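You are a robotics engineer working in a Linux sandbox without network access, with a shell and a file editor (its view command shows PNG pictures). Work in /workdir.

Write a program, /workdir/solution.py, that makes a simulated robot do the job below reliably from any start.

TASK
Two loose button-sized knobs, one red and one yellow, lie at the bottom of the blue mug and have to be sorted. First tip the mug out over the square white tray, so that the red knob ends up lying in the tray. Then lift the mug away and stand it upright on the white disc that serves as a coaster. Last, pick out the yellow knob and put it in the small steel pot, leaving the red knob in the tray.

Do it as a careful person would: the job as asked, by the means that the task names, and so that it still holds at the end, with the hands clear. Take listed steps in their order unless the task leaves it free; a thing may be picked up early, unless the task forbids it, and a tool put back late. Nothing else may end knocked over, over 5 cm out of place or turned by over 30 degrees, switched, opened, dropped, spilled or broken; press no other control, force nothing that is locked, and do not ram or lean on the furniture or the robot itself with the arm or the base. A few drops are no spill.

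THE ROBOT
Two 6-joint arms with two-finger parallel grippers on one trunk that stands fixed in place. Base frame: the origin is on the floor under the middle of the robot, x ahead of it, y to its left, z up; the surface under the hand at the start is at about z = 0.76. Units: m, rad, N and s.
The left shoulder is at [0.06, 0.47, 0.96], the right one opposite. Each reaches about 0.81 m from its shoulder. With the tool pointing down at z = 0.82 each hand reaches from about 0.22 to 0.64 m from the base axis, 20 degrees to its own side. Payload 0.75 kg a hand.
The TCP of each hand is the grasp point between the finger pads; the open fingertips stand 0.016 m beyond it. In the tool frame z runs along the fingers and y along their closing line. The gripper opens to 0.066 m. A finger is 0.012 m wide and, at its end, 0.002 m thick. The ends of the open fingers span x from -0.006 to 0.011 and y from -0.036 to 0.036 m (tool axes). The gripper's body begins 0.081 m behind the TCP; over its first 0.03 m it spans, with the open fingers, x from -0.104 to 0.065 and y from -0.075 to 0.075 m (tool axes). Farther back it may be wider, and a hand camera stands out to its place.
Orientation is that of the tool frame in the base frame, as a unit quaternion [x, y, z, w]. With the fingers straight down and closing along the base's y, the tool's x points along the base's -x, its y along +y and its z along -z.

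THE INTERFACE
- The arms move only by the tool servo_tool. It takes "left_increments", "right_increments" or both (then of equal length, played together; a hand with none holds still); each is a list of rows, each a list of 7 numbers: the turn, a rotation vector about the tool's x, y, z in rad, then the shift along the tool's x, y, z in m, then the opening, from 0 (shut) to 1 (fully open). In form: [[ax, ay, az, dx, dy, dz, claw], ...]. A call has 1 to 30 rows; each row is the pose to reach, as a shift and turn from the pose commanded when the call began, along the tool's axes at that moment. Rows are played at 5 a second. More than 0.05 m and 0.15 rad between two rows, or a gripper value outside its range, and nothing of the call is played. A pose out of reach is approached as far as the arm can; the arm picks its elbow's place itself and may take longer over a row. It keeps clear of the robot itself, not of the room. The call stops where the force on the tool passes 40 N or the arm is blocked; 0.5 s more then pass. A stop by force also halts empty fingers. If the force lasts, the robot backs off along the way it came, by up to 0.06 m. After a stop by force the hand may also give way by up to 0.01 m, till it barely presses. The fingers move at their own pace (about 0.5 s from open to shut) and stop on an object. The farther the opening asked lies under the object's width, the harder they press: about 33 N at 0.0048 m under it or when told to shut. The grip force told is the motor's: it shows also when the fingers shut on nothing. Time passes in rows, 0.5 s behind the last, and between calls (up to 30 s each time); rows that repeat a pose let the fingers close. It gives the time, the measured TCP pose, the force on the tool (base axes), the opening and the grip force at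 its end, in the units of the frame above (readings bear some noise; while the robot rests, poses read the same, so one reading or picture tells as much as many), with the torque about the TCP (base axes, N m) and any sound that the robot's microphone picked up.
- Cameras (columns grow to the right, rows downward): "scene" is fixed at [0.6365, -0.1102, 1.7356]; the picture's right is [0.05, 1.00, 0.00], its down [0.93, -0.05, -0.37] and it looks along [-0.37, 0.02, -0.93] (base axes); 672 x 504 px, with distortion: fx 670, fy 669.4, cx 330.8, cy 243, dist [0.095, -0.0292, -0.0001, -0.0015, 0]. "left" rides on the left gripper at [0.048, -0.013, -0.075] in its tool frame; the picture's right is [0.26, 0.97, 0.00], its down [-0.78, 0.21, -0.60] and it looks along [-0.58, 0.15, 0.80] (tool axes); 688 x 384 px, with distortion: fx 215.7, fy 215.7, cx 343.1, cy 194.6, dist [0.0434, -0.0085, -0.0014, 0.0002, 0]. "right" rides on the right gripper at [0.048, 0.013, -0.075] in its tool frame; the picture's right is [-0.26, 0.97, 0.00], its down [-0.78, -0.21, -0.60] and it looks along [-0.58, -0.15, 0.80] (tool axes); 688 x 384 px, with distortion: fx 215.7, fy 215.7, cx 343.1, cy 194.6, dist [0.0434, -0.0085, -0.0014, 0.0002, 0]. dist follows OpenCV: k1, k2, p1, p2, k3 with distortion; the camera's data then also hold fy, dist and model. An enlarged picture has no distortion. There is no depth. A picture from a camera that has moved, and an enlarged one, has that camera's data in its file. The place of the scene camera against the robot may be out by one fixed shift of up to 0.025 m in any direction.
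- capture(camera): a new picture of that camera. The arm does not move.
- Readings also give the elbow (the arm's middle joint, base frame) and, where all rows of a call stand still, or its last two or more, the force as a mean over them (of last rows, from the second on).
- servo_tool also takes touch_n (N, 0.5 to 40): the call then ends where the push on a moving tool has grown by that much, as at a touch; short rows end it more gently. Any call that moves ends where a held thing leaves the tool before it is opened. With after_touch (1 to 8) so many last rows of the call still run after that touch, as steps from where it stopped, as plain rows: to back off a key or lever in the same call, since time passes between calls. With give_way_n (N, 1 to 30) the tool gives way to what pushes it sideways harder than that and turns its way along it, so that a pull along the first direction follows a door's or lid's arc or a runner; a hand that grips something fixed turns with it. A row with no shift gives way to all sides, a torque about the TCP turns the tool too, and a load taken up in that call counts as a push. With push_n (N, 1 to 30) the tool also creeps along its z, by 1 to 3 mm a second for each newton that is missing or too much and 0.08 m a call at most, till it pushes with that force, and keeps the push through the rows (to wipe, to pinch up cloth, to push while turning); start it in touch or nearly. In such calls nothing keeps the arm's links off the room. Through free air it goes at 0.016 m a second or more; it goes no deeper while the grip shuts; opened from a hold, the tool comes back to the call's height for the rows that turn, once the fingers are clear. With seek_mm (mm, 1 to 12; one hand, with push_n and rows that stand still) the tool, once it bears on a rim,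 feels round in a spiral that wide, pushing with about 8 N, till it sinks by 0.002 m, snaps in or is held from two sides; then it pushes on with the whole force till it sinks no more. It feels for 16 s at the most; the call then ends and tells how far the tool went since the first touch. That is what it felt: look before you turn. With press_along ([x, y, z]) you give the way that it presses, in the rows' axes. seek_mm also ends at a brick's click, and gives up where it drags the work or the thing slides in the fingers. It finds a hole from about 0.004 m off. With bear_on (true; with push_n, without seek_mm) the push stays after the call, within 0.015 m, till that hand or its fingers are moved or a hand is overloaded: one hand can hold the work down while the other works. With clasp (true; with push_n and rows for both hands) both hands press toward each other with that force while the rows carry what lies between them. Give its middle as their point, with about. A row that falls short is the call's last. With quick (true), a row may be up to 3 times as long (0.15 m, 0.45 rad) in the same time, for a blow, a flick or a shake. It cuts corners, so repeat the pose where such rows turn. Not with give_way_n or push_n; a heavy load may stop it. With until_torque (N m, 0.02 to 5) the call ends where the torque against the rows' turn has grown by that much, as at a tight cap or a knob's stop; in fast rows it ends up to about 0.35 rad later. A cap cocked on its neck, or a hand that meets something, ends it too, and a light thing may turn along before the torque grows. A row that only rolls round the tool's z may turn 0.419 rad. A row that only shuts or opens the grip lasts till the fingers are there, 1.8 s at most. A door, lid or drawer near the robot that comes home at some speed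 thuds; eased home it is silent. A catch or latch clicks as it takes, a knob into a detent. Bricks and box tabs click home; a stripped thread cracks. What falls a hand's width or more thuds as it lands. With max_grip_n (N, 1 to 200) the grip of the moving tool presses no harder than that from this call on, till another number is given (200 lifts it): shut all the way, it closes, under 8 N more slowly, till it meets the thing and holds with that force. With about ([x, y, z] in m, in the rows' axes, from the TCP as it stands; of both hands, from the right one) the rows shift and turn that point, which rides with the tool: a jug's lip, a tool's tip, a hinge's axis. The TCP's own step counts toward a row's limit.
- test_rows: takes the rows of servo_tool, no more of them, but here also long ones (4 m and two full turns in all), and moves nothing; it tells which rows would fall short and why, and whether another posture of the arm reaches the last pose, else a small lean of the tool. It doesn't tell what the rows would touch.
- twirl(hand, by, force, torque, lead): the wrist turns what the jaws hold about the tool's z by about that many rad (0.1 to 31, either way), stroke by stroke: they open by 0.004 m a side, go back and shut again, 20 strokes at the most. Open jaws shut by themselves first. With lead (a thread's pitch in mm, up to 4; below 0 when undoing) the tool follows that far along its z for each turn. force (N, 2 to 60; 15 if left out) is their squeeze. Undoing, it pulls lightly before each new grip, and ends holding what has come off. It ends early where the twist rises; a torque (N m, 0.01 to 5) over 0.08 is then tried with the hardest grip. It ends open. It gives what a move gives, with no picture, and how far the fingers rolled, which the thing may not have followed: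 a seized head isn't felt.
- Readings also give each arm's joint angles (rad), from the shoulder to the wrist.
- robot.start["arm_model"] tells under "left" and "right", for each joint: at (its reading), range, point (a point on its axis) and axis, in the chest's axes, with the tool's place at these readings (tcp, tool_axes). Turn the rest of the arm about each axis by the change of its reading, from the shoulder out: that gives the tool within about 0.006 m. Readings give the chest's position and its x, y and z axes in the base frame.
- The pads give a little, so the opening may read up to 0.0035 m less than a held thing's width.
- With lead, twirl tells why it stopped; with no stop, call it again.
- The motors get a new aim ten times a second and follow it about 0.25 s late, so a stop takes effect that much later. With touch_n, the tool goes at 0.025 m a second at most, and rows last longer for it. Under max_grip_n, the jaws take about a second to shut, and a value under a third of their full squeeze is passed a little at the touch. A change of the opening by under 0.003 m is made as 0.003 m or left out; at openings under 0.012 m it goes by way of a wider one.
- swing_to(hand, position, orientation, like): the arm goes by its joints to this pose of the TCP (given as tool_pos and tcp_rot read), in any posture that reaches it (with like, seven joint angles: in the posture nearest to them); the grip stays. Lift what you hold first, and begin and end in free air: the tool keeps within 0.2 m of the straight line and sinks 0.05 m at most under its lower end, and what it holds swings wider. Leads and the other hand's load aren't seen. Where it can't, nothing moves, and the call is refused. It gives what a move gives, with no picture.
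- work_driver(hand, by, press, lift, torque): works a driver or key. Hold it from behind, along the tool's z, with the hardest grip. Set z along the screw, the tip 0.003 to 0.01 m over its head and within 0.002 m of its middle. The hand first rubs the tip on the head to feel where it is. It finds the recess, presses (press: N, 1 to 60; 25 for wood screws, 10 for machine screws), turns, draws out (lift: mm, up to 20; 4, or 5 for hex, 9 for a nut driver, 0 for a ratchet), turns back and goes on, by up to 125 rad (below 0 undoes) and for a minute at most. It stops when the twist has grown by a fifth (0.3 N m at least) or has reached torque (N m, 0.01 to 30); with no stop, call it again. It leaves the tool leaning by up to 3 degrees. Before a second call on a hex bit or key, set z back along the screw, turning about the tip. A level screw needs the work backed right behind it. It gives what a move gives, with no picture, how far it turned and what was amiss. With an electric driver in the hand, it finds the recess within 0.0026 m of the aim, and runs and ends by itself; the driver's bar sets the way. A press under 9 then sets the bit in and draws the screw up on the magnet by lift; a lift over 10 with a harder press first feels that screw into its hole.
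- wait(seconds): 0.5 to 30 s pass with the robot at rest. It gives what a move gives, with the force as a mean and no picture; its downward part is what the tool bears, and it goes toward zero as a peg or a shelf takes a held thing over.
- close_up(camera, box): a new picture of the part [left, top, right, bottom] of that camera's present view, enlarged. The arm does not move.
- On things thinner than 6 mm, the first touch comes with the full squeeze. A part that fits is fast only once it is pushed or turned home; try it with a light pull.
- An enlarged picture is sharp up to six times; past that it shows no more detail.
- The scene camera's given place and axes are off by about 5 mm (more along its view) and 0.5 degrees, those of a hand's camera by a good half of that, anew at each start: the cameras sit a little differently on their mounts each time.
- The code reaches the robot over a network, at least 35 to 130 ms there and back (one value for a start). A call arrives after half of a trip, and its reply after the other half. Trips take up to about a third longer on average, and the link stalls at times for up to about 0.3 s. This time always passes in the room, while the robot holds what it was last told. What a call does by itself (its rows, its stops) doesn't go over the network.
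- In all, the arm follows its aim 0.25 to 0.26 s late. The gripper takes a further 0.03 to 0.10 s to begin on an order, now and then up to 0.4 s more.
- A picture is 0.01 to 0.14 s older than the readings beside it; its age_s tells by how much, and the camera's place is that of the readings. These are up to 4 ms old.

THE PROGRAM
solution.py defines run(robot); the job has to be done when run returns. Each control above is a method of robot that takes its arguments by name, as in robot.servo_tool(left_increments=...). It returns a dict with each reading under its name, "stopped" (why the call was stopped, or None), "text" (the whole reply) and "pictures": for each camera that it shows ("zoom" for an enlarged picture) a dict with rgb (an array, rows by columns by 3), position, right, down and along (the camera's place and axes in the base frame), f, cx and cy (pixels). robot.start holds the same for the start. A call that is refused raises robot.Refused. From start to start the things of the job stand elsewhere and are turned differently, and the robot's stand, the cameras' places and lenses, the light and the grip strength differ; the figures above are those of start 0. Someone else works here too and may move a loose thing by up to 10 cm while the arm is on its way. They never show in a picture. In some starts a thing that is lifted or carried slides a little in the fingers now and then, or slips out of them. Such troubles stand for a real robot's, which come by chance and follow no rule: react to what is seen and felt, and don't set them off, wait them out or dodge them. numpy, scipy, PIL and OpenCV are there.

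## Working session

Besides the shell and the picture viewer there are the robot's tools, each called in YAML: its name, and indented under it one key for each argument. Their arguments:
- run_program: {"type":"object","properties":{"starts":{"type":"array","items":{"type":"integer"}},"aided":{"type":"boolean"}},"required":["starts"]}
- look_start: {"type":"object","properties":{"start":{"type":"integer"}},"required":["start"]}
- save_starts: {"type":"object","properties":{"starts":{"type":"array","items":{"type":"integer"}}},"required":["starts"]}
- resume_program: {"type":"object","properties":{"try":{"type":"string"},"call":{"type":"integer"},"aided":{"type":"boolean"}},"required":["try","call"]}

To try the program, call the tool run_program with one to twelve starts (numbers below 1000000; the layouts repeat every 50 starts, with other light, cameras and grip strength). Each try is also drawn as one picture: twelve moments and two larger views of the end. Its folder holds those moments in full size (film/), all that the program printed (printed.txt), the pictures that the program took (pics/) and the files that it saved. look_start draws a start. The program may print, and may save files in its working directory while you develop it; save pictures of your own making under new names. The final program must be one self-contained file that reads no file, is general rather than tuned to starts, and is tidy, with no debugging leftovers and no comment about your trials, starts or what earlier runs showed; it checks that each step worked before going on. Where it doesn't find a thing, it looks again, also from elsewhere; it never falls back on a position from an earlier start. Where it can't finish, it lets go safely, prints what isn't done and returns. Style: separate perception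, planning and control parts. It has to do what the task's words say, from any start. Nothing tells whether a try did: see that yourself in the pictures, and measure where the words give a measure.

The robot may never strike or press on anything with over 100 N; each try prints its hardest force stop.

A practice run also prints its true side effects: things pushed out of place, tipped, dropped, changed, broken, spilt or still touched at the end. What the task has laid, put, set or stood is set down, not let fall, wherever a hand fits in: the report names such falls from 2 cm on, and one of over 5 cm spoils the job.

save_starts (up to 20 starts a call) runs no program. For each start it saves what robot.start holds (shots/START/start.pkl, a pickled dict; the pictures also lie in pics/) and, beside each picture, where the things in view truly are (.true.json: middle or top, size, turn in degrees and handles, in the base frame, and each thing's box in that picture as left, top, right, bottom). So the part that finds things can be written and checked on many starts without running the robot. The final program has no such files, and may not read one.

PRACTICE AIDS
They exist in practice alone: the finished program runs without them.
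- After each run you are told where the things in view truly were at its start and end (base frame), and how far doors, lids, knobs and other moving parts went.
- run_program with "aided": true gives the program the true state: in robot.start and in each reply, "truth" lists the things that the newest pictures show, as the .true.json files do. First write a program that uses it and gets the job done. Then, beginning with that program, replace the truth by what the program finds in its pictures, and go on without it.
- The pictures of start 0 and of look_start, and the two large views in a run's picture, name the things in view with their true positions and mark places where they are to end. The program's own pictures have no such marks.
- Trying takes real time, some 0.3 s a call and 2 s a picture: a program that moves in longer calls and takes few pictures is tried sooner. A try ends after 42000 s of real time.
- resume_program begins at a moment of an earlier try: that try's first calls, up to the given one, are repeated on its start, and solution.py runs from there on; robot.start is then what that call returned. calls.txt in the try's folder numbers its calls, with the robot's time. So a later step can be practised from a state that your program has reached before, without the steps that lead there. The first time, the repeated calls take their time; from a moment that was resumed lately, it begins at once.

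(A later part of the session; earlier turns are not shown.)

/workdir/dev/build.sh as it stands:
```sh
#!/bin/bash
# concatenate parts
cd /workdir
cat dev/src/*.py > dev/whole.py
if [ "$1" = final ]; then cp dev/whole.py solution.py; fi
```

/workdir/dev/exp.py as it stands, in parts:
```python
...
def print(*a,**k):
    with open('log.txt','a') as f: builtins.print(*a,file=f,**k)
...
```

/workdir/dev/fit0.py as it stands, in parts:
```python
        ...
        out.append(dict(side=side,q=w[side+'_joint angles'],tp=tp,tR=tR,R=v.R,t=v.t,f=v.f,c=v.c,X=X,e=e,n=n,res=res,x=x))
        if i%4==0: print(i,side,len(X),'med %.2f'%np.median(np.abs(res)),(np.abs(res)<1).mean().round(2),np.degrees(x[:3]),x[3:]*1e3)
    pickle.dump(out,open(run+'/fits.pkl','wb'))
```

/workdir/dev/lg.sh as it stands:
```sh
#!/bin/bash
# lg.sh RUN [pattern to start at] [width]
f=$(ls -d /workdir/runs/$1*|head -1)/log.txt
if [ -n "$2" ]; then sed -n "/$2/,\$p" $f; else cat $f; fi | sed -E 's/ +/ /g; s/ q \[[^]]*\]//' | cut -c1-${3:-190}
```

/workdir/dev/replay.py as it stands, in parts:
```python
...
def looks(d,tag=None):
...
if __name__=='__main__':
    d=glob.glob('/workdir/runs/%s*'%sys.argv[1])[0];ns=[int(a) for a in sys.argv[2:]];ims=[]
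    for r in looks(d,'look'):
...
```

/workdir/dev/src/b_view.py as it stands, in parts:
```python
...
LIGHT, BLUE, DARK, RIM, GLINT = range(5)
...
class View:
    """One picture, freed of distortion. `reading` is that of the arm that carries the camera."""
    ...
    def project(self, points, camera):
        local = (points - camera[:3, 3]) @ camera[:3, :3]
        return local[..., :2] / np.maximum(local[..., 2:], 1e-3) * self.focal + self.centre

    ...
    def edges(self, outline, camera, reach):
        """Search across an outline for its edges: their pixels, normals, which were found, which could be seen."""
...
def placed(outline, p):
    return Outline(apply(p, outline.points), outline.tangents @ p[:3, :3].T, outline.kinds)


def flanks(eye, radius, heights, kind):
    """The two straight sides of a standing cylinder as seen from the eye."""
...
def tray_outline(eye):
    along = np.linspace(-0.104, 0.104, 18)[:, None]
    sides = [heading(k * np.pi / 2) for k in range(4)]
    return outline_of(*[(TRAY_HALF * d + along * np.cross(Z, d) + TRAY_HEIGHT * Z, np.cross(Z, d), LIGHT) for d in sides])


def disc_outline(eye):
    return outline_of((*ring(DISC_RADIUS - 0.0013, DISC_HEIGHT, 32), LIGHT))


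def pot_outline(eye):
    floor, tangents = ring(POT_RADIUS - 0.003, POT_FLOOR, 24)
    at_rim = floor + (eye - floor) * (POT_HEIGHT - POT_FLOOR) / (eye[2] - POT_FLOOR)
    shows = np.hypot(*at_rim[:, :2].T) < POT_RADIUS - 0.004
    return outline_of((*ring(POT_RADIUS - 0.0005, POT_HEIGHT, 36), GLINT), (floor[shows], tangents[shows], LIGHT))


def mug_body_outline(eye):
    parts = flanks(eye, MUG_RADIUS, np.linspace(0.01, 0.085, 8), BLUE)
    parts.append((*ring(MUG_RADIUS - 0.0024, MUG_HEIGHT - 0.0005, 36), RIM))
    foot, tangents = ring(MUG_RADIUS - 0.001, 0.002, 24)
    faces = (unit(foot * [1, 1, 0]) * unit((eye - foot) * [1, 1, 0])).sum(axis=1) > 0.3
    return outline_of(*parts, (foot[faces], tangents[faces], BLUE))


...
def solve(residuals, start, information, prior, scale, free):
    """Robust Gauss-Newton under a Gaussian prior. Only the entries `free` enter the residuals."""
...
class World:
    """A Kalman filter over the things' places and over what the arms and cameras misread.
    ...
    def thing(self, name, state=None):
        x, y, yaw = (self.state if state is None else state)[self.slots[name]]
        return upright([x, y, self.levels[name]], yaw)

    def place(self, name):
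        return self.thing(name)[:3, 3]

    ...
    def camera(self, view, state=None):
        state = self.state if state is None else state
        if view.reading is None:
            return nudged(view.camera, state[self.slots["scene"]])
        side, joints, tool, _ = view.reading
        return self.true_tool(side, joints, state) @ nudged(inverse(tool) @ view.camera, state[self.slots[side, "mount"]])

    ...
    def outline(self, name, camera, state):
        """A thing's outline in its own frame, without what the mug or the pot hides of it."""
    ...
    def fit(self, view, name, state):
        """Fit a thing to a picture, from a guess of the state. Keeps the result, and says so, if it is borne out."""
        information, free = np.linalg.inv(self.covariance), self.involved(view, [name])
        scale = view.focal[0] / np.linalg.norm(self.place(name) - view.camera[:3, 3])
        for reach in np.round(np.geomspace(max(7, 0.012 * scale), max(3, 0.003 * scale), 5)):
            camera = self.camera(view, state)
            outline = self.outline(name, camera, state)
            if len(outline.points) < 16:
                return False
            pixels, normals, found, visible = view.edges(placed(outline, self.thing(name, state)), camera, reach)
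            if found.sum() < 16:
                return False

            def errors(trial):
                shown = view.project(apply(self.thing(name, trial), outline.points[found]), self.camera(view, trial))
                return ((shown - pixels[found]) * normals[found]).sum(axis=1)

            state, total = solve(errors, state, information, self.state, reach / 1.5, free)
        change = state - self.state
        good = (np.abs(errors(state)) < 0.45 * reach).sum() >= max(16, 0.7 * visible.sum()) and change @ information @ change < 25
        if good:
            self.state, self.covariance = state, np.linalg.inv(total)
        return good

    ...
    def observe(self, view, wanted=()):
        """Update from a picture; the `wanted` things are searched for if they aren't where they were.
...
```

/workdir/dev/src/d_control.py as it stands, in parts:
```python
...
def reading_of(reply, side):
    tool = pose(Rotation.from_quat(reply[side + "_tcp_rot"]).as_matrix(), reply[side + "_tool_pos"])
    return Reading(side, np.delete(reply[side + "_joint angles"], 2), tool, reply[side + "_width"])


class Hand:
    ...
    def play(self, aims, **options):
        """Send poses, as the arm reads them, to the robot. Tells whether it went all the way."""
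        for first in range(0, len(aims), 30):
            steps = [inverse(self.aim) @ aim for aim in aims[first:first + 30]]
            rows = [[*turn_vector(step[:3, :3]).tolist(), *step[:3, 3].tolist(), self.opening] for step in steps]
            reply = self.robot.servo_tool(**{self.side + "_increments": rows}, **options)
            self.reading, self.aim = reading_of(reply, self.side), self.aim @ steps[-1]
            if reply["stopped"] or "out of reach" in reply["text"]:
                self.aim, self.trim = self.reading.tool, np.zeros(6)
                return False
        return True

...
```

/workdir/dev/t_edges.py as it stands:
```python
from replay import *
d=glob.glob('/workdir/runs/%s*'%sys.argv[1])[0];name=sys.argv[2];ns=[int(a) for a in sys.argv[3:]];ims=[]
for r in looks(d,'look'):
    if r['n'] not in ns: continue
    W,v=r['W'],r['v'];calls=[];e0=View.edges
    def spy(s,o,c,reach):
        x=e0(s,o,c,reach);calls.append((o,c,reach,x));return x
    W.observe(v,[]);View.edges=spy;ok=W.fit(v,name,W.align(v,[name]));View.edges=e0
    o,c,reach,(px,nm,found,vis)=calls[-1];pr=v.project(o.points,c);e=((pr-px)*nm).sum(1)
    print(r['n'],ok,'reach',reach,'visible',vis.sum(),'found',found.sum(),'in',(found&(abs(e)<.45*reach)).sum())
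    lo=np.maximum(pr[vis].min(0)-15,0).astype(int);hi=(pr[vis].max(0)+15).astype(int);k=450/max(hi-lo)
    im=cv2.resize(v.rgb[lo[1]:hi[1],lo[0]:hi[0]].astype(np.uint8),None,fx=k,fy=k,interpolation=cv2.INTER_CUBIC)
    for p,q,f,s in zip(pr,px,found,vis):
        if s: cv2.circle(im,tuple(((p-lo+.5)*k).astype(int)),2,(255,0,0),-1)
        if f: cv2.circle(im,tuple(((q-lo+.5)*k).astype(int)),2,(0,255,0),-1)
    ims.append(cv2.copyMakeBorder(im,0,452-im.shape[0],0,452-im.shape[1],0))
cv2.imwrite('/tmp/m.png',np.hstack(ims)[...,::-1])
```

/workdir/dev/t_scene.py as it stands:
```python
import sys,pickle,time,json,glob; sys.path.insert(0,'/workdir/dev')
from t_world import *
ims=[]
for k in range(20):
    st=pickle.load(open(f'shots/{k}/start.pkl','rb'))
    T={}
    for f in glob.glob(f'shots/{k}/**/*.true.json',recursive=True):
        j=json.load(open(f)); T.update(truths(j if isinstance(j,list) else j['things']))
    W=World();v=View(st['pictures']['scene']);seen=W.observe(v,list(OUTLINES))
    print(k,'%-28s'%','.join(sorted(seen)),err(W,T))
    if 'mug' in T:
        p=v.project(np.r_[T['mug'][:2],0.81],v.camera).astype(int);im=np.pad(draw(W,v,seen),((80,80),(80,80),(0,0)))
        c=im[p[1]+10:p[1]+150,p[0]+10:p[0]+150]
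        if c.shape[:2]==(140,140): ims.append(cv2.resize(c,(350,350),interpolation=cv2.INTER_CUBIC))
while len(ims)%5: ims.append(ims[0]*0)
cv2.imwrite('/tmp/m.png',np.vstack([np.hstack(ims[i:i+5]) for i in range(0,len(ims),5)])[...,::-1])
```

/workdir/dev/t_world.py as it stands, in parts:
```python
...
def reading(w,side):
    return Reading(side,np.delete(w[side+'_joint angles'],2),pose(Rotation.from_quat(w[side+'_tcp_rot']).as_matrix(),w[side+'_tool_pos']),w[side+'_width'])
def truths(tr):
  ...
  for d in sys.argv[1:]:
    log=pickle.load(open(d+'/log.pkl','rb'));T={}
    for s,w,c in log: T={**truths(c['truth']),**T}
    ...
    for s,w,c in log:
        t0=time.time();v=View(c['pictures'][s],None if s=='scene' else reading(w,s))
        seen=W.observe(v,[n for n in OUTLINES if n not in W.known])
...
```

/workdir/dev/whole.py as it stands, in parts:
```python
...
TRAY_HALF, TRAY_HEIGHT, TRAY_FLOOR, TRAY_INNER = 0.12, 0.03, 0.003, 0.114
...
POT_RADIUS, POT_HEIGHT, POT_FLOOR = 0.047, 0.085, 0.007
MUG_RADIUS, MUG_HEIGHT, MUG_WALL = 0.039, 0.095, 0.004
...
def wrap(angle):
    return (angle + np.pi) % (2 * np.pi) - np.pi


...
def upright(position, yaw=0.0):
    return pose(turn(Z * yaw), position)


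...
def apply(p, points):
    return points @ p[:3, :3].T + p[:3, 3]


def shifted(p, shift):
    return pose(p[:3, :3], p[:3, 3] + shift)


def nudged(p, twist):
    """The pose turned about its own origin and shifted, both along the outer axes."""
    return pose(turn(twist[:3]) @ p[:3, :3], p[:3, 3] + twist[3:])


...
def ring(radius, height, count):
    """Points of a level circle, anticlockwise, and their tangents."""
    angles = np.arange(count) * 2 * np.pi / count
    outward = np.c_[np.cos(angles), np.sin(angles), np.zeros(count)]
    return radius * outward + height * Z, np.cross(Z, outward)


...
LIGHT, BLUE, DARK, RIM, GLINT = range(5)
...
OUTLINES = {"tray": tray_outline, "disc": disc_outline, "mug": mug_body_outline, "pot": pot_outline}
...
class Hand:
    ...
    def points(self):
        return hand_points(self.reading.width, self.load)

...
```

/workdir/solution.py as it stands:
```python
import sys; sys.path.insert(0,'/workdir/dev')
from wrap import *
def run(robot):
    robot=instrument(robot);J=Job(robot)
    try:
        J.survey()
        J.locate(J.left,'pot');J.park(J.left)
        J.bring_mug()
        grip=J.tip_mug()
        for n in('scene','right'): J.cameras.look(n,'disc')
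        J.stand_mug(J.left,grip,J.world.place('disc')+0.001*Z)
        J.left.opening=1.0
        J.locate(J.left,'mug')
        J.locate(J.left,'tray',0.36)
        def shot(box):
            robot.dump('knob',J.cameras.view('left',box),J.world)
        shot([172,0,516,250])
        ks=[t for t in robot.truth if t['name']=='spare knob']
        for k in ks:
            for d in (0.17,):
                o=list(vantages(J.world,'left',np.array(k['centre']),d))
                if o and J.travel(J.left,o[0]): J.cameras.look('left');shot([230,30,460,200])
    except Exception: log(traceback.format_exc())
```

```bash
cd /workdir; dev/lg.sh 015 '> tip_mug' 250 | sed -E 's/\| tray.*pot [-0-9. ]+//'; cd dev; python3 t_scene.py 2>&1 | tail -22 | cut -c1-130
```

```text
> tip_mug #42 t=65.9
> take_mug #42 t=65.9 left
> locate #42 t=65.9 left mug
 l follow #43 at [0.317 0.023 1.02 ] err [-0.7 -0.4 12.4] 1.7° w 66.0
 look #44 left ['mug'] -> handle,mug,tray mug 4.5 0.3 -0.5° | mug 0.313 0.005 0.811 t0 y139 | knob 0.335 -0.014 0.779 t0 y139 | knob 0.318 0.001 0.779 t0 y139
> close_in #44 t=70.5 left
 l follow #45 at [0.362 0.013 0.913] err [ 1.2 -2. 12.5] 1.4° w 34.1
 l settle x1 #46 at [0.362 0.013 0.913] err [ 0.1 -0.4 2. ] 0.4° w 34.1
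 look #47 left [] -> mug,tray mug 3.2 1.8 -0.2° | mug 0.313 0.005 0.811 t0 y139 | knob 0.335 -0.014 0.779 t0 y139 | knob 0.318 0.001 0.779 t0 y139
 l follow #48 at [0.361 0.015 0.888] err [1.8 0.4 4.6] 0.5° w 34.1
 l settle x1 #49 at [0.361 0.015 0.888] err [ 1. 2. -2.6] 0.5° w 34.1
 look #50 left [] -> tray mug 3.2 1.8 -0.2° | mug 0.313 0.005 0.811 t0 y139 | knob 0.335 -0.014 0.779 t0 y139 | knob 0.318 0.001 0.779 t0 y139
> locate #50 t=77.0 left mug
 l follow #51 at [0.314 0.023 1.02 ] err [-0.5 0.2 2.3] 0.4° w 66.0
 look #52 left ['mug'] -> handle,mug,tray mug 4.1 1.4 -0.3° | mug 0.313 0.005 0.811 t0 y139 | knob 0.335 -0.014 0.779 t0 y139 | knob 0.318 0.001 0.779 t0 y139
> close_in #52 t=79.8 left
 l follow #53 at [0.362 0.014 0.913] err [ 0.3 -2.7 2.4] 0.5° w 34.1
 look #54 left [] -> tray mug 4.2 1.3 -0.3° | mug 0.313 0.005 0.811 t0 y139 | knob 0.335 -0.014 0.779 t0 y139 | knob 0.318 0.001 0.779 t0 y139
 l follow #55 at [0.362 0.014 0.888] err [ 0.7 -2.2 2.2] 0.3° w 34.1
 look #56 left [] -> tray mug 4.3 1.3 -0.3° | mug 0.313 0.005 0.811 t0 y139 | knob 0.335 -0.014 0.779 t0 y139 | knob 0.318 0.001 0.779 t0 y139
> locate #56 t=84.3 left mug
 l follow #57 at [0.315 0.022 1.02 ] err [0.6 1.1 1.5] 0.1° w 66.0
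 look #58 left ['mug'] -> handle,mug,tray mug 4.5 1.3 -0.4° | mug 0.313 0.005 0.811 t0 y139 | knob 0.335 -0.014 0.779 t0 y139 | knob 0.318 0.001 0.779 t0 y139
> close_in #58 t=87.0 left
 l follow #59 at [0.362 0.014 0.913] err [ 0.3 -1.5 4.3] 0.4° w 34.1
 l settle x1 #60 at [0.362 0.014 0.913] err [-1. 0.4 -2.6] 0.2° w 34.1
 look #61 left [] -> mug,tray mug 3.8 1.7 -0.2° | mug 0.313 0.005 0.811 t0 y139 | knob 0.335 -0.014 0.779 t0 y139 | knob 0.318 0.001 0.779 t0 y139
 l follow #62 at [0.362 0.014 0.888] err [-0. 0.6 0.4] 0.2° w 34.1
 look #63 left [] -> mug,tray mug 3.6 1.5 -0.2° | mug 0.313 0.005 0.811 t0 y139 | knob 0.335 -0.014 0.779 t0 y139 | knob 0.318 0.001 0.779 t0 y139
 l follow #64 at [0.361 0.014 0.888] err [ 0.4 -0.1 -0.9] 0.2° w 34.1
 l follow #65 at [0.361 0.014 0.838] err [-0.1 -0.1 1.4] 0.1° w 34.1
 grip 0.000 -> 0.0048
 l follow #67 at [0.361 0.014 0.868] err [ 2.1 -0.7 1.1] 0.4° w 4.9
 l follow #68 at [0.363 0.014 0.893] err [ 0.9 -0.9 1.2] 0.3° w 4.9
 l follow #69 at [ 0.409 -0.1 0.898] err [ 1.9 0.5 -5.1] 1.3° w 4.9
 l settle x1 #70 at [ 0.409 -0.1 0.898] err [ 0.1 -0.5 -1.4] 0.5° w 4.9
 l follow #71 at [ 0.394 -0.088 0.91 ] err [-1.5 -1.7 -0.1] 0.6° w 4.9
 l follow #72 at [ 0.386 -0.081 0.935] err [-1.3 -1.5 -1.8] 0.4° w 4.9
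 l follow #75 at [0.363 0.014 0.908] err [-0.2 1.3 -0.6] 0.7° w 4.9
 look #76 scene ['disc'] -> disc,tray | mug 0.340 0.058 0.879 t0 y57 | knob 0.317 0.012 0.772 t0 y45 | knob 0.318 -0.154 0.773 t97 y-109
 look #77 right ['disc'] -> pot,tray | mug 0.340 0.058 0.879 t0 y57 | knob 0.317 0.012 0.772 t0 y45 | knob 0.318 -0.154 0.773 t97 y-109
> stand_mug #77 t=128.5 left
 l follow #78 at [0.456 0.271 0.866] err [-3. 4.1 -3.6] 0.7° w 4.9
Traceback (most recent call last):
 File "solution.py", line 11, in run
 J.stand_mug(J.left,grip,J.world.place('disc')+0.001*Z)
 ~~~~~~~~~~~^^^^^^^^^^^^^^^^^^^^^^^^^^^^^^^^^^^^^^^^^^^
 File "/workdir/dev/wrap.py", line 34, in g
 r=f(self,*a,**k)
 File "/workdir/dev/whole.py", line 1154, in stand_mug
 hand.settle(path[-1], 0.003)
 ~~~~~~~~~~~^^^^^^^^^^^^^^^^^
 File "/workdir/dev/wrap.py", line 45, in settle
 depth[0]+=1;n=spy.n;r=st(h,goal,*a,**k);depth[0]-=1
 ~~^^^^^^^^^^^^^^^
 File "/workdir/dev/whole.py", line 1001, in settle
 if not self.follow([goal]):
 ~~~~~~~~~~~^^^^^^^^
 File "/workdir/dev/wrap.py", line 34, in g
 r=f(self,*a,**k)
 File "/workdir/dev/whole.py", line 989, in follow
 return self.play(aims[1:] + aims[-1:])
 ~~~~~~~~~^^^^^^^^^^^^^^^^^^^^^^
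 File "/workdir/dev/whole.py", line 968, in play
 reply = self.robot.servo_tool(**{self.side + "_increments": rows}, **options)
 File "/workdir/dev/wrap.py", line 14, in call
 r=f(**k);s.n+=1;s.t=r.get('time',s.t)
Refused: row 1 steps farther than a row can; nothing moved

Traceback (most recent call last):
  File "/workdir/dev/t_scene.py", line 5, in <module>
    st=pickle.load(open(f'shots/{k}/start.pkl','rb'))
                   ~~~~^^^^^^^^^^^^^^^^^^^^^^^^^^^^^
FileNotFoundError: [Errno 2] No such file or directory: 'shots/0/start.pkl'
```

```bash
cd /workdir; python3 - <<'E'
p='dev/src/d_control.py';s=open(p).read()
s=s.replace("reading_of(reply, self.side), self.aim @ steps[-1]","reading_of(reply, self.side), aims[first + len(steps) - 1]")
open(p,'w').write(s)
E
dev/build.sh; python3 dev/t_scene.py 2>&1 | tail -22 | cut -c1-130; cd dev; python3 t_edges.py 015 mug 50 54 56
```

```text
0 disc,handle,mug,pot,tray      tray  -1.6   2.2  -0.4° disc  -0.8   1.9 pot  -1.8   2.6 mug  -1.3   3.0  -0.3°
1 handle,mug,pot,tray           tray  10.6  11.0  -0.4° pot  11.9  10.7 mug   8.8  12.8   0.4°
2 disc,handle,mug,pot,tray      tray   1.3  -7.8  -0.4° disc   3.5  -7.4 pot   3.6  -8.3 mug  -0.6  -6.1  -0.6°
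3 disc,handle,mug,pot,tray      tray  16.9  12.5  -0.1° disc  18.5  11.4 pot  17.8  12.2 mug  13.8  13.6  -0.5°
4 disc,handle,mug,pot,tray      tray   0.5 -20.6  -0.4° disc   0.9 -22.7 pot 107.9 150.3 mug   1.8 -21.1   1.1°
5 disc,handle,mug,pot,tray      tray   5.8   2.2   0.1° disc   7.5   1.4 pot   8.5   1.4 mug   4.9   2.2   0.0°
6 disc,handle,mug,pot,tray      tray  -0.4  16.8  -0.4° disc   0.9  16.4 pot   1.1  16.9 mug  -0.4  18.3  -0.7°
7 disc,handle,mug,pot,tray      tray   6.5  -9.2  -0.2° disc   6.6 -10.5 pot   6.3 -10.4 mug   6.6  -9.4  -0.8°
8 disc,tray                     tray  16.4 -10.4  -0.2° disc  18.4 -11.5
9 disc,handle,mug,pot,tray      tray  -0.5  32.2  -0.3° disc   1.1  30.8 pot   0.8  31.8 mug  -2.0  31.9  -1.1°
10 handle,mug,tray               tray  -9.5  27.8   0.1° mug -10.0  29.2  -0.1°
11 disc,handle,mug,pot,tray      tray -24.7   1.5   0.1° disc -26.1   0.2 pot -25.6   0.1 mug -21.8   4.1   0.1°
12 disc,handle,mug,tray          tray   1.4 -16.8   0.4° disc   0.1 -16.9 mug  -0.2 -14.5  -0.1°
13 disc,mug,pot,tray             tray  -1.7   8.6   0.3° disc  -2.5   8.4 pot  -3.9   8.1 mug  -1.7   9.1 -149.2°
14 disc,handle,mug,tray          tray -14.0  -1.5   0.5° disc -15.4  -1.4 mug -11.3   0.3  -0.2°
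15 disc,handle,mug,tray          tray -13.1  14.4  -0.0° disc -10.8  12.9 mug -13.9  14.5  -0.6°
16 disc,handle,mug,pot,tray      tray  -5.4   1.1   0.1° disc  -6.3   0.9 pot  -6.4   0.1 mug  -4.6   1.4   0.3°
17 disc,handle,mug,pot,tray      tray  -0.9  26.9   0.7° disc  -2.2  27.1 pot  -3.1  27.0 mug  -0.2  29.6   0.8°
18 disc,handle,mug,pot,tray      tray -10.7  -1.8   0.6° disc -12.5  -1.6 pot -12.5  -3.0 mug  -7.2  -0.7  -0.5°
19 disc,mug,pot,tray             tray -11.9 -13.6  -0.3° disc -11.3 -16.9 pot -10.4 -16.0 mug -11.1 -10.2 104.5°
50 False reach 3.0 visible 40 found 38 in 30
54 False reach 3.0 visible 43 found 42 in 34
56 False reach 3.0 visible 38 found 37 in 26
```

View /tmp/m.png

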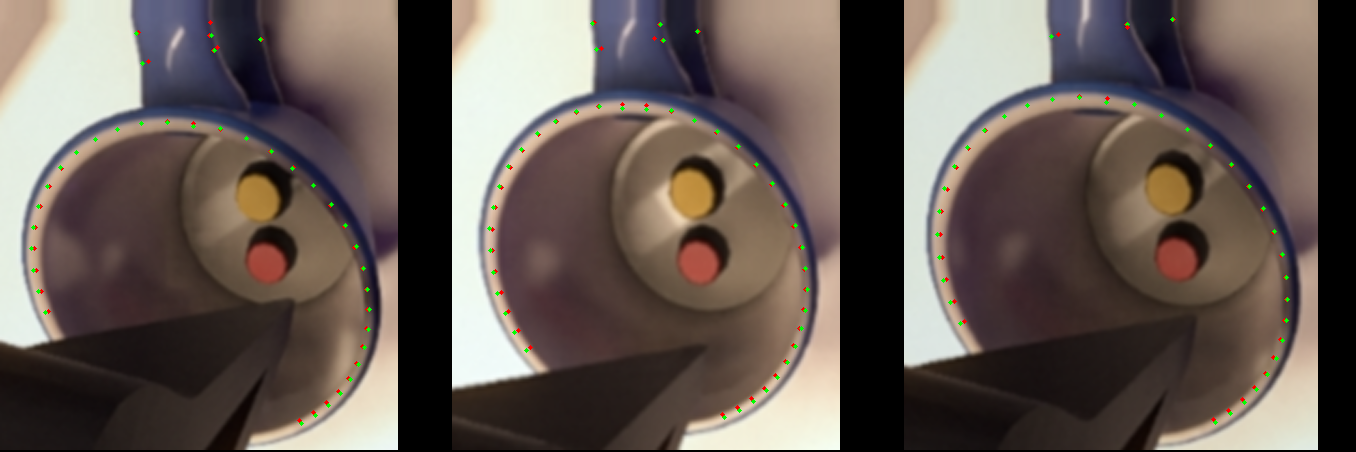

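View /workdir/runs/015_start3/film.png

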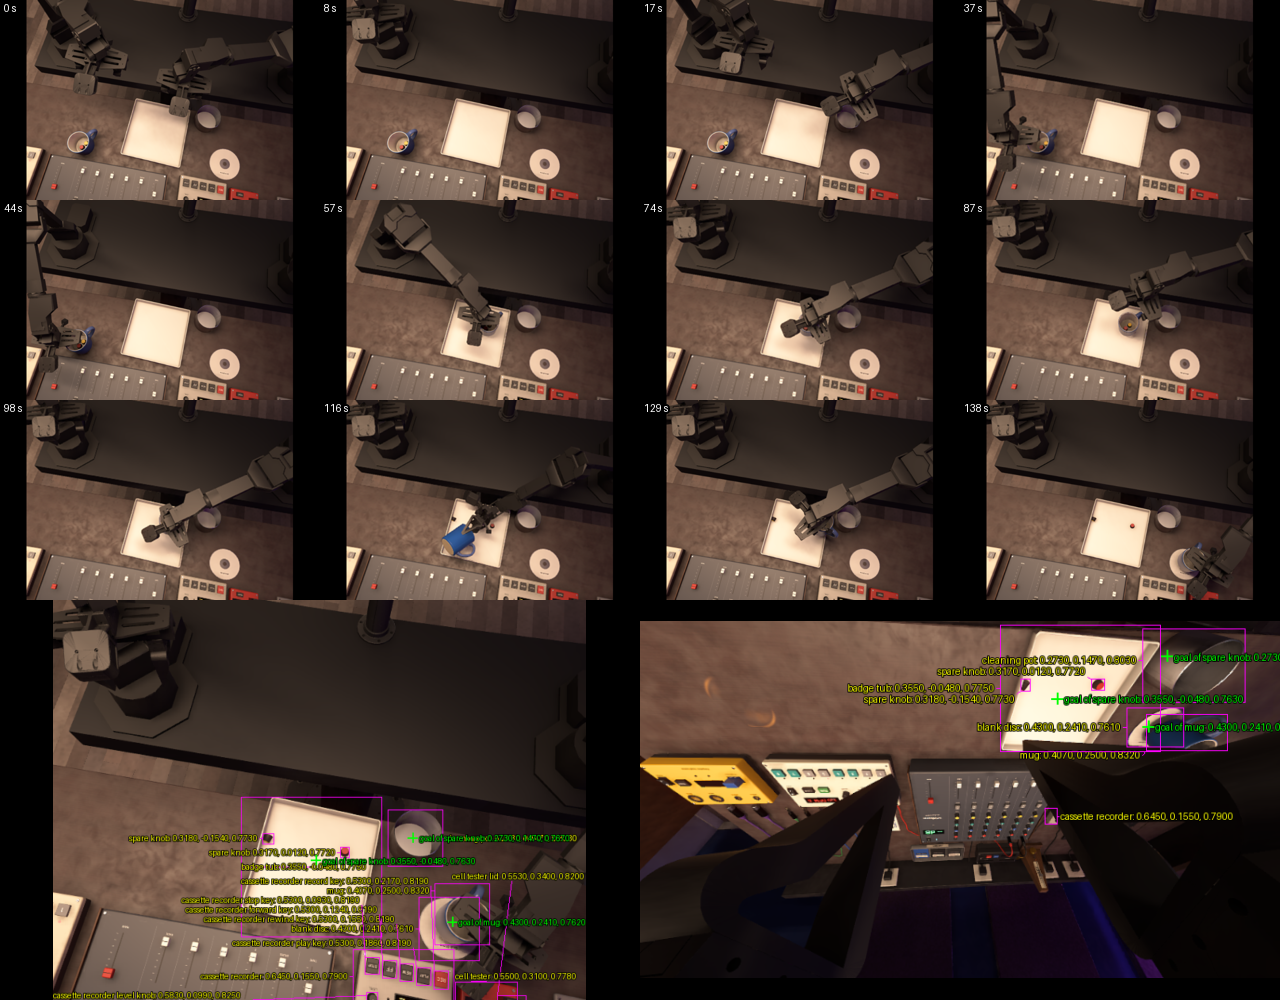

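```bash
cd /workdir/dev; cat > t_rimbias.py <<'E'
from replay import *
from scipy.optimize import least_squares
# free camera pose + rim radius/height, with true places of tray and mug
for run in sys.argv[1:]:
  d=glob.glob('/workdir/runs/%s*'%run)[0];T={}
  for r in looks(d,'look'):
    W,v=r['W'],r['v'];T.update(truths(r['truth'] or []))
    if v.reading is None or 'mug' not in W.known: continue
    seen=W.observe(v,[])
    cam=W.camera(v);dist=np.linalg.norm(cam[:3,3]-W.place('mug')-[0,0,.095])
    if dist>.3 or 'tray' not in seen: continue
    data=[]
    for n in('tray','mug'):
        o=W.outline(n,cam,W.state);px,nm,f,vis=v.edges(placed(o,W.thing(n)),cam,5);data.append((n,o.points[f],px[f],nm[f],o.kinds[f]))
    def res(x):
        c=nudged(cam,x[:6]);e=[]
        for n,p,px,nm,k in data:
            p=p.copy();P=W.thing(n)
            if n=='mug':
                m=k==RIM;p[m,:2]*=1+x[6]/.0366;P=shifted(P,[x[7],x[8],0])
            e.append(((v.project(apply(P,p),c)-px)*nm).sum(1))
        return np.concatenate(e+[x[7:9]/.004,x[:3]/.01,x[3:6]/.004])
    s=least_squares(res,np.zeros(9),loss='cauchy',x_scale=1e-3)
    print(run,r['n'],'mug' in seen,'d %.2f'%dist,[len(a[1]) for a in data],'cam',np.degrees(s.x[:3]).round(2),(s.x[3:6]*1e3).round(1),'dr %.2f'%(s.x[6]*1e3),(s.x[7:]*1e3).round(1),'med %.2f'%np.median(abs(s.fun)))
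E
python3 t_rimbias.py 014 015
```

```text
014 15 True d 0.25 [31, 61] cam [0.22 0.02 0.04] [ 0.4 -0.2 -2.2] dr -0.12 [0.2 0.9] med 0.15
014 38 True d 0.26 [58, 69] cam [ 0.01 -0.02  0.  ] [-0.2  0.   0.6] dr 0.45 [ 0.2 -0.2] med 0.15
014 42 True d 0.14 [35, 41] cam [ 0.03  0.26 -0.05] [ 1.4 -0.1  1.4] dr 0.98 [ 1.3 -1. ] med 0.15
014 44 True d 0.12 [31, 40] cam [ 0.19 -0.06  0.02] [-0.1 -0.8  0.9] dr 0.82 [ 0.4 -1.3] med 0.16
014 46 True d 0.24 [56, 69] cam [ 0.1  -0.2   0.01] [-1.1 -0.5 -0.3] dr 0.44 [-0.1 -0.1] med 0.14
014 48 False d 0.14 [35, 44] cam [ 0.    0.03 -0.03] [ 0.2 -0.   0.3] dr 1.18 [0.3 0.2] med 0.09
014 50 False d 0.12 [31, 41] cam [-0.19 -0.06  0.08] [-0.5  0.6 -0.6] dr 1.09 [-0.2  0.5] med 0.14
014 52 True d 0.25 [56, 69] cam [ 0.08 -0.25  0.01] [-1.3 -0.4 -0.2] dr 0.43 [-0.2 -0.2] med 0.14
014 54 False d 0.14 [35, 43] cam [ 0.04  0.06 -0.02] [ 0.3 -0.1  0.4] dr 1.16 [ 0.3 -0.4] med 0.10
014 56 False d 0.12 [31, 40] cam [-0.15 -0.14  0.05] [-0.7  0.4 -0.5] dr 1.17 [-0.1  0.2] med 0.10
014 58 True d 0.25 [57, 69] cam [ 0.13 -0.21  0.01] [-1.2 -0.7 -0.3] dr 0.41 [-0.2 -0.2] med 0.14
014 60 True d 0.14 [35, 41] cam [ 0.02  0.17 -0.02] [ 1.  -0.1  1.2] dr 1.03 [ 1.1 -1.1] med 0.16
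014 62 True d 0.12 [31, 39] cam [-0.06 -0.01  0.04] [0.1 0.  0.5] dr 0.84 [ 0.6 -1. ] med 0.13
015 21 False d 0.25 [29, 36] cam [-0. -0. -0.] [-0.1  0.   0.1] dr 0.74 [0.8 0.4] med 0.07
015 44 True d 0.26 [58, 69] cam [ 0.   -0.04 -0.01] [-0.3  0.1  0.4] dr 0.46 [ 0.1 -0.2] med 0.13
015 47 True d 0.14 [36, 41] cam [-0.17  0.05  0.  ] [0.5 0.6 1.1] dr 1.10 [ 0.9 -1. ] med 0.10
015 50 False d 0.12 [31, 38] cam [-0.12 -0.16  0.02] [-0.8  0.4 -0.5] dr 1.10 [ 1.1 -1.1] med 0.13
015 52 True d 0.25 [57, 69] cam [ 0.09 -0.15  0.03] [-0.9 -0.5 -0.1] dr 0.39 [-0.  -0.3] med 0.13
015 54 False d 0.14 [35, 42] cam [0.04 0.1  0.01] [ 0.4 -0.1  0.3] dr 1.14 [ 0.4 -1. ] med 0.10
015 56 False d 0.12 [32, 39] cam [0.01 0.06 0.05] [ 0.1 -0.1 -0.2] dr 1.07 [-0.1 -0.7] med 0.13
015 58 True d 0.25 [57, 69] cam [ 0.06 -0.19  0.01] [-1.1 -0.4  0. ] dr 0.43 [-0.1 -0.3] med 0.14
015 61 True d 0.14 [34, 42] cam [-0.07  0.13  0.06] [0.7 0.1 1.1] dr 0.97 [ 0.9 -1.1] med 0.12
015 63 True d 0.12 [31, 38] cam [ 0.06 -0.09 -0.03] [-0.1 -0.3  0.8] dr 0.67 [ 0.4 -0.9] med 0.16
```

```bash
cd /workdir/dev; cat > t_shape.py <<'E'
from replay import *
from t_world import reading
from scipy.optimize import least_squares
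from scipy.sparse import lil_matrix
V=[]
def add(W,v,T,key):
    seen=W.observe(v,[n for n in OUTLINES if n not in W.known])
    if v.reading is None: return
    cam=W.camera(v);data=[]
    for n in W.known:
        if n not in T: continue
        o=W.outline(n,cam,W.state)
        if len(o.points)<10: continue
        px,nm,f,vis=v.edges(placed(o,W.thing(n)),cam,4)
        if f.sum()>15 and f.sum()>.7*vis.sum():
            t=T[n].copy();e=W.state[W.slots[n]]
            t[2]=e[2] if n in('pot','disc') else e[2]-(wrap(4*(e[2]-t[2]))/4 if n=='tray' else wrap(e[2]-t[2]))
            data.append((n,o.points[f],px[f],nm[f],o.kinds[f],upright([*t[:2],W.levels[n]],t[2]),W.place(n)-[*t[:2],W.levels[n]]))
    if len(data)>1 or data and data[0][0]=='mug': V.append((v,shifted(cam,-np.mean([d[-1] for d in data],0)),data,key))
for d in sorted(glob.glob('/workdir/runs/007*')):
    log=pickle.load(open(d+'/log.pkl','rb'));T={};W=World()
    for s,w,c in log: T={**truths(c['truth']),**T}
    for s,w,c in log: add(W,View(c['pictures'][s],None if s=='scene' else reading(w,s)),T,d)
for run in sys.argv[1:]:
  for d in glob.glob('/workdir/runs/%s*'%run):
    T={}
    for r in looks(d,'look'):
        T.update(truths(r['truth'] or []));add(r['W'],r['v'],dict(T),d+str(T.get('mug',np.zeros(3)).round(2)))
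keys=sorted({(k,d[0]) for _,_,data,k in V for d in data});ki={k:i for i,k in enumerate(keys)}
names=['tray_r','tray_h','disc_r','pot_r','pot_h','potfloor_r','rim_r','rim_h','flank_r','focal']
N=len(names);M=N+3*len(keys)
def res(x,sp=None):
    out=[];row=0
    for i,(v,cam,data,key) in enumerate(V):
        c=nudged(cam,x[M+6*i:M+6*i+6])
        for n,p,px,nm,k,P,_ in data:
            p=p.copy();j=N+3*ki[key,n]
            if n=='tray': p[:,:2]*=1+x[0]/.12;p[:,2]+=x[1]
            if n=='disc': p[:,:2]*=1+x[2]/.06
            if n=='pot': m=k==GLINT;p[m,:2]*=1+x[3]/.047;p[m,2]+=x[4];p[~m,:2]*=1+x[5]/.044
            if n=='mug': m=k==RIM;p[m,:2]*=1+x[6]/.0366;p[m,2]+=x[7];m=(k==BLUE)&(np.hypot(*p[:,:2].T)<.0395);p[m,:2]*=1+x[8]/.039
            q=v.project(apply(nudged(P,np.r_[0,0,x[j+2],x[j:j+2],0]),p),c);q=v.centre+(q-v.centre)*(1+x[9])
            out.append(((q-px)*nm).sum(1)/.4)
            if sp is not None:
                for a,b in((0,N),(j,j+3),(M+6*i,M+6*i+6)): sp[row:row+len(p),a:b]=1
            row+=len(p)
    pri=x/np.r_[np.full(N-1,.01),1e-5,np.tile([.0003,.0003,.005],len(keys))/2,np.tile([.03]*3+[.02]*3,len(V))]
    if sp is not None:
        for a in range(len(x)): sp[row+a,a]=1
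    return np.concatenate(out+[pri])
x=np.zeros(M+6*len(V));sp=lil_matrix((len(res(x)),len(x)),dtype=int);res(x,sp)
from scipy.optimize._numdiff import approx_derivative,group_columns
g=group_columns(sp)
for it in range(15):
    e=res(x);J=approx_derivative(res,x,method='2-point',abs_step=1e-7,sparsity=(sp,g)).toarray();w=1/(1+(e/(6 if it<3 else 1.5))**2);w[-len(x):]=1
    H=J.T@(J*w[:,None]);x-=np.linalg.solve(H,J.T@(w*e))
sd=np.sqrt(np.diag(np.linalg.inv(H)))
print(len(V),'views med',np.median(abs(e))*.4)
for n,a,s in zip(names,x,sd): print(n,'%.2f +- %.2f'%(a*1e3,s*1e3))
E
time python3 t_shape.py 014 015
```

```text
66 views med 0.1562169669482242
tray_r 0.53 +- 0.03
tray_h -1.71 +- 0.10
disc_r -0.60 +- 0.04
pot_r 0.28 +- 0.03
pot_h 0.27 +- 0.15
potfloor_r -0.66 +- 0.07
rim_r 0.90 +- 0.02
rim_h -0.36 +- 0.10
flank_r -0.67 +- 0.05
focal 0.00 +- 0.01
real	0m48.983s
user	1m5.905s
sys	0m2.013s
```

```bash
cd /workdir; python3 - <<'E'
p='dev/src/b_view.py';s=open(p).read()
s=s.replace("MUG_RADIUS - 0.0024, MUG_HEIGHT - 0.0005","MUG_RADIUS - 0.0015, MUG_HEIGHT - 0.0008")
s=s.replace("(TRAY_HALF * d + along * np.cross(Z, d) + TRAY_HEIGHT * Z, np.cross(Z, d), LIGHT)","((TRAY_HALF + 0.0005) * d + along * np.cross(Z, d) + top, np.cross(Z, d), LIGHT)")
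s=s.replace("    along = np.linspace(-0.104, 0.104, 18)[:, None]\n","    along, top = np.linspace(-0.104, 0.104, 18)[:, None], (TRAY_HEIGHT - 0.0017) * Z\n")
s=s.replace("DISC_RADIUS - 0.0013","DISC_RADIUS - 0.0019").replace("ring(POT_RADIUS - 0.003, POT_FLOOR","ring(POT_RADIUS - 0.0037, POT_FLOOR").replace("POT_RADIUS - 0.0005, POT_HEIGHT","POT_RADIUS - 0.0002, POT_HEIGHT")
s=s.replace("flanks(eye, MUG_RADIUS, np","flanks(eye, MUG_RADIUS - 0.0007, np").replace("ring(MUG_RADIUS - 0.001, 0.002, 24)","ring(MUG_RADIUS - 0.0016, 0.002, 24)")
s=s.replace("change @ information @ change < 25","change @ information @ change < 30")
open(p,'w').write(s)
E
dev/build.sh; cd dev; python3 t_world.py ../runs/007_* > /tmp/o.txt; awk '/runs/&&p{print p} {p=$0} END{print p}' /tmp/o.txt| cut -c1-170;  grep -c mug, /tmp/o.txt
```

```text
  right 0.2s handle,mug,tray               tray  -4.9 -11.6  -1.2° disc  -2.2 -12.4 pot  -2.7  -9.9 mug  -8.2 -11.2  -0.3°
  right 0.2s handle,mug,tray               tray  -0.4  -1.8   0.3° disc  -1.7  -0.7 pot  -1.3  -0.8 mug  -1.8  -0.6   0.8°
  right 0.2s handle,mug,tray               tray   2.9  -3.1  -0.3° disc   3.6  -3.4 pot   4.6  -2.8 mug   1.9  -1.5  -1.1°
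  right 0.2s handle,mug,tray               tray   4.4  -1.0  -0.3° disc   5.9  -1.4 pot   5.9  -0.4 mug   1.0  -0.5  -0.8°
  right 0.2s handle,mug,tray               tray  -6.0  -1.7   0.2° disc  -6.7  -1.7 pot  -5.9  -1.4 mug  -7.4  -2.3  -0.0°
  right 0.2s handle,mug,tray               tray   5.0  -0.6  -0.1° disc   2.6  -0.2 pot   2.2  -0.9 mug   5.2  -1.2  -0.1°
23
```

run_program:
  starts: [3,0,5]
  aided: true

```text
start 3: the program ran to its end; ended at 132 s after 76 calls; force stops 0; side effects: none; picture: runs/016_start3/film.png
truly, at the start (base frame, m): mug middle [0.444, -0.315, 0.807], turned 145.0 degrees; badge tub middle [0.355, -0.048, 0.775], turned 87.0 degrees; spare knob middle [0.468, -0.331, 0.775], turned 145.0 degrees; badge tub top [0.355, -0.048, 0.763], turned 87.0 degrees; blank disc middle [0.43, 0.241, 0.761], turned -89.0 degrees; spare knob middle [0.45, -0.319, 0.775], turned 145.0 degrees; cleaning pot middle [0.273, 0.147, 0.803], turned -177.0 degrees; cassette recorder stop key middle [0.53, 0.093, 0.819], slid to -0.0 (shut 0.0, open 0.003); cassette recorder forward key middle [0.53, 0.124, 0.819], slid to -0.0 (shut 0.0, open 0.003); mixer second channel fader middle [0.554, -0.069, 0.829], slid to 0.0 (shut 0.0, open 0.066); cassette recorder rewind key middle [0.53, 0.155, 0.819], slid to -0.0 (shut 0.0, open 0.003); mixer third channel fader middle [0.554, -0.123, 0.829], slid to 0.0 (shut 0.0, open 0.066); mixer first channel fader middle [0.587, -0.015, 0.829], slid to 0.033 (shut 0.0, open 0.066); cassette recorder play key middle [0.53, 0.186, 0.819], slid to -0.0 (shut 0.0, open 0.003); cassette recorder level knob middle [0.583, 0.099, 0.825], turned to 135.0 degrees (shut 0.0, open 270.0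); cassette recorder record key middle [0.53, 0.217, 0.819], slid to -0.0 (shut 0.0, open 0.003)
truly, at the end (base frame, m): mug middle [0.412, 0.247, 0.809], turned 160.0 degrees; badge tub middle [0.355, -0.048, 0.775], turned 87.0 degrees; spare knob middle [0.251, 0.006, 0.773], turned 25.0 degrees; badge tub top [0.355, -0.048, 0.763], turned 87.0 degrees; blank disc middle [0.432, 0.239, 0.761], turned -90.0 degrees; spare knob middle [0.301, -0.074, 0.772], turned -171.0 degrees; cleaning pot middle [0.273, 0.147, 0.803], turned -177.0 degrees; mixer second channel fader middle [0.554, -0.069, 0.829], slid to 0.0 (shut 0.0, open 0.066); mixer third channel fader middle [0.554, -0.123, 0.829], slid to 0.0 (shut 0.0, open 0.066); mixer fourth channel fader middle [0.554, -0.177, 0.829], slid to 0.0 (shut 0.0, open 0.066); cassette recorder stop key middle [0.53, 0.093, 0.819], slid to -0.0 (shut 0.0, open 0.003); mixer first channel fader middle [0.587, -0.015, 0.829], slid to 0.033 (shut 0.0, open 0.066); mixer fifth channel fader middle [0.554, -0.231, 0.829], slid to 0.0 (shut 0.0, open 0.066); cassette recorder forward key middle [0.53, 0.124, 0.819], slid to -0.0 (shut 0.0, open 0.003); cassette recorder rewind key middle [0.53, 0.155, 0.819], slid to -0.0 (shut 0.0, open 0.003); mixer sixth channel fader middle [0.554, -0.285, 0.829], slid to 0.0 (shut 0.0, open 0.066)
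truly, parts that move: cassette recorder stop key slides from 0 (shut) to 3 (open) mm: -0 at the start, -0 to -0 on the way, -0 at the end; cassette recorder forward key slides from 0 (shut) to 3 (open) mm: -0 at the start, -0 to -0 on the way, -0 at the end; mixer second channel fader slides from 0 (shut) to 66 (open) mm: 0 at the start, 0 to 0 on the way, 0 at the end; cassette recorder rewind key slides from 0 (shut) to 3 (open) mm: -0 at the start, -0 to -0 on the way, -0 at the end; mixer third channel fader slides from 0 (shut) to 66 (open) mm: 0 at the start, 0 to 0 on the way, 0 at the end; mixer first channel fader slides from 0 (shut) to 66 (open) mm: 33 at the start, 33 to 33 on the way, 33 at the end; cassette recorder play key slides from 0 (shut) to 3 (open) mm: -0 at the start, -0 to -0 on the way, -0 at the end; cassette recorder level knob turns from 0 (shut) to 270 (open) degrees: 135 at the start, 135 to 135 on the way, 135 at the end

start 0: the program ran to its end; ended at 83 s after 54 calls; force stops 0; side effects: none; picture: runs/016_start0/film.png
truly, at the start (base frame, m): mug middle [0.455, -0.344, 0.807], turned 37.0 degrees; badge tub middle [0.402, -0.071, 0.775], turned -82.0 degrees; spare knob middle [0.432, -0.362, 0.775], turned 37.0 degrees; badge tub top [0.402, -0.071, 0.763], turned -82.0 degrees; blank disc middle [0.48, 0.17, 0.761], turned -90.0 degrees; spare knob middle [0.45, -0.348, 0.775], turned 37.0 degrees; cleaning pot middle [0.357, 0.151, 0.803], turned -101.0 degrees; mixer sixth channel fader middle [0.604, -0.285, 0.829], slid to 0.0 (shut 0.0, open 0.066); mixer fifth channel fader middle [0.604, -0.231, 0.829], slid to 0.0 (shut 0.0, open 0.066); mixer fourth channel fader middle [0.604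, -0.177, 0.829], slid to 0.0 (shut 0.0, open 0.066); cassette recorder stop key middle [0.58, 0.093, 0.819], slid to -0.0 (shut 0.0, open 0.003); cassette recorder forward key middle [0.58, 0.124, 0.819], slid to -0.0 (shut 0.0, open 0.003); drum machine first step key middle [0.579, -0.496, 0.808], slid to -0.0 (shut 0.0, open 0.003); cassette recorder rewind key middle [0.58, 0.155, 0.819], slid to -0.0 (shut 0.0, open 0.003); mixer third channel fader middle [0.604, -0.123, 0.829], slid to 0.0 (shut 0.0, open 0.066); cassette recorder play key middle [0.58, 0.186, 0.819], slid to -0.0 (shut 0.0, open 0.003)
truly, at the end (base frame, m): mug middle [0.382, -0.036, 0.811], turned 18.0 degrees; badge tub middle [0.403, -0.07, 0.775], turned -82.0 degrees; spare knob middle [0.356, -0.044, 0.779], turned 16.0 degrees; badge tub top [0.403, -0.07, 0.763], turned -82.0 degrees; blank disc middle [0.48, 0.17, 0.761], turned -90.0 degrees; spare knob middle [0.377, -0.039, 0.779], turned 11.0 degrees; cleaning pot middle [0.357, 0.151, 0.803], turned -101.0 degrees
truly, parts that move: mixer sixth channel fader slides from 0 (shut) to 66 (open) mm: 0 at the start, 0 to 0 on the way, 0 at the end; mixer fifth channel fader slides from 0 (shut) to 66 (open) mm: 0 at the start, 0 to 0 on the way, 0 at the end; mixer fourth channel fader slides from 0 (shut) to 66 (open) mm: 0 at the start, 0 to 0 on the way, 0 at the end; cassette recorder stop key slides from 0 (shut) to 3 (open) mm: -0 at the start, -0 to -0 on the way, -0 at the end; cassette recorder forward key slides from 0 (shut) to 3 (open) mm: -0 at the start, -0 to -0 on the way, -0 at the end; drum machine first step key slides from 0 (shut) to 3 (open) mm: -0 at the start, -0 to -0 on the way, -0 at the end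; cassette recorder rewind key slides from 0 (shut) to 3 (open) mm: -0 at the start, -0 to -0 on the way, -0 at the end; mixer third channel fader slides from 0 (shut) to 66 (open) mm: 0 at the start, 0 to 0 on the way, 0 at the end

start 5: the program ran to its end; ended at 126 s after 75 calls; force stops 0; side effects: none; picture: runs/016_start5/film.png
truly, at the start (base frame, m): mug middle [0.334, -0.342, 0.807], turned -79.0 degrees; badge tub middle [0.377, -0.121, 0.775], turned -3.0 degrees; spare knob middle [0.328, -0.313, 0.775], turned -79.0 degrees; badge tub top [0.377, -0.121, 0.763], turned -3.0 degrees; blank disc middle [0.415, 0.156, 0.761], turned 5.0 degrees; spare knob middle [0.332, -0.335, 0.775], turned -79.0 degrees; cleaning pot middle [0.273, 0.186, 0.803], turned 5.0 degrees; cassette recorder stop key middle [0.53, 0.043, 0.819], slid to -0.0 (shut 0.0, open 0.003); cassette recorder forward key middle [0.53, 0.074, 0.819], slid to -0.0 (shut 0.0, open 0.003); cassette recorder rewind key middle [0.53, 0.105, 0.819], slid to -0.0 (shut 0.0, open 0.003); cassette recorder play key middle [0.53, 0.136, 0.819], slid to -0.0 (shut 0.0, open 0.003); mixer fifth channel fader middle [0.554, -0.281, 0.829], slid to 0.0 (shut 0.0, open 0.066); mixer sixth channel fader middle [0.554, -0.335, 0.829], slid to 0.0 (shut 0.0, open 0.066); cassette recorder record key middle [0.53, 0.167, 0.819], slid to -0.0 (shut 0.0, open 0.003); mixer fourth channel fader middle [0.554, -0.227, 0.829], slid to 0.0 (shut 0.0, open 0.066); cassette recorder level knob middle [0.583, 0.049, 0.825], turned to 135.0 degrees (shut 0.0, open 270.0)
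truly, at the end (base frame, m): mug middle [0.412, 0.169, 0.809], turned 85.0 degrees; badge tub middle [0.377, -0.121, 0.775], turned -3.0 degrees; spare knob middle [0.359, -0.173, 0.773], turned 152.0 degrees; badge tub top [0.377, -0.121, 0.763], turned -3.0 degrees; blank disc middle [0.416, 0.155, 0.761], turned 5.0 degrees; spare knob middle [0.357, -0.106, 0.772], turned -123.0 degrees; cleaning pot middle [0.273, 0.186, 0.803], turned 5.0 degrees; mixer second channel fader middle [0.554, -0.119, 0.829], slid to 0.0 (shut 0.0, open 0.066); mixer third channel fader middle [0.554, -0.173, 0.829], slid to 0.0 (shut 0.0, open 0.066); cassette recorder stop key middle [0.53, 0.043, 0.819], slid to -0.0 (shut 0.0, open 0.003); mixer first channel fader middle [0.587, -0.065, 0.829], slid to 0.033 (shut 0.0, open 0.066); mixer fourth channel fader middle [0.554, -0.227, 0.829], slid to 0.0 (shut 0.0, open 0.066); cassette recorder forward key middle [0.53, 0.074, 0.819], slid to -0.0 (shut 0.0, open 0.003); cassette recorder rewind key middle [0.53, 0.105, 0.819], slid to -0.0 (shut 0.0, open 0.003); cassette recorder level knob middle [0.583, 0.049, 0.825], turned to 135.0 degrees (shut 0.0, open 270.0); mixer fifth channel fader middle [0.554, -0.281, 0.829], slid to 0.0 (shut 0.0, open 0.066)
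truly, parts that move: cassette recorder stop key slides from 0 (shut) to 3 (open) mm: -0 at the start, -0 to -0 on the way, -0 at the end; cassette recorder forward key slides from 0 (shut) to 3 (open) mm: -0 at the start, -0 to -0 on the way, -0 at the end; cassette recorder rewind key slides from 0 (shut) to 3 (open) mm: -0 at the start, -0 to -0 on the way, -0 at the end; cassette recorder play key slides from 0 (shut) to 3 (open) mm: -0 at the start, -0 to -0 on the way, -0 at the end; mixer fifth channel fader slides from 0 (shut) to 66 (open) mm: 0 at the start, 0 to 0 on the way, 0 at the end; mixer sixth channel fader slides from 0 (shut) to 66 (open) mm: 0 at the start, 0 to 0 on the way, 0 at the end; cassette recorder record key slides from 0 (shut) to 3 (open) mm: -0 at the start, -0 to -0 on the way, -0 at the end; mixer fourth channel fader slides from 0 (shut) to 66 (open) mm: 0 at the start, 0 to 0 on the way, 0 at the end
```

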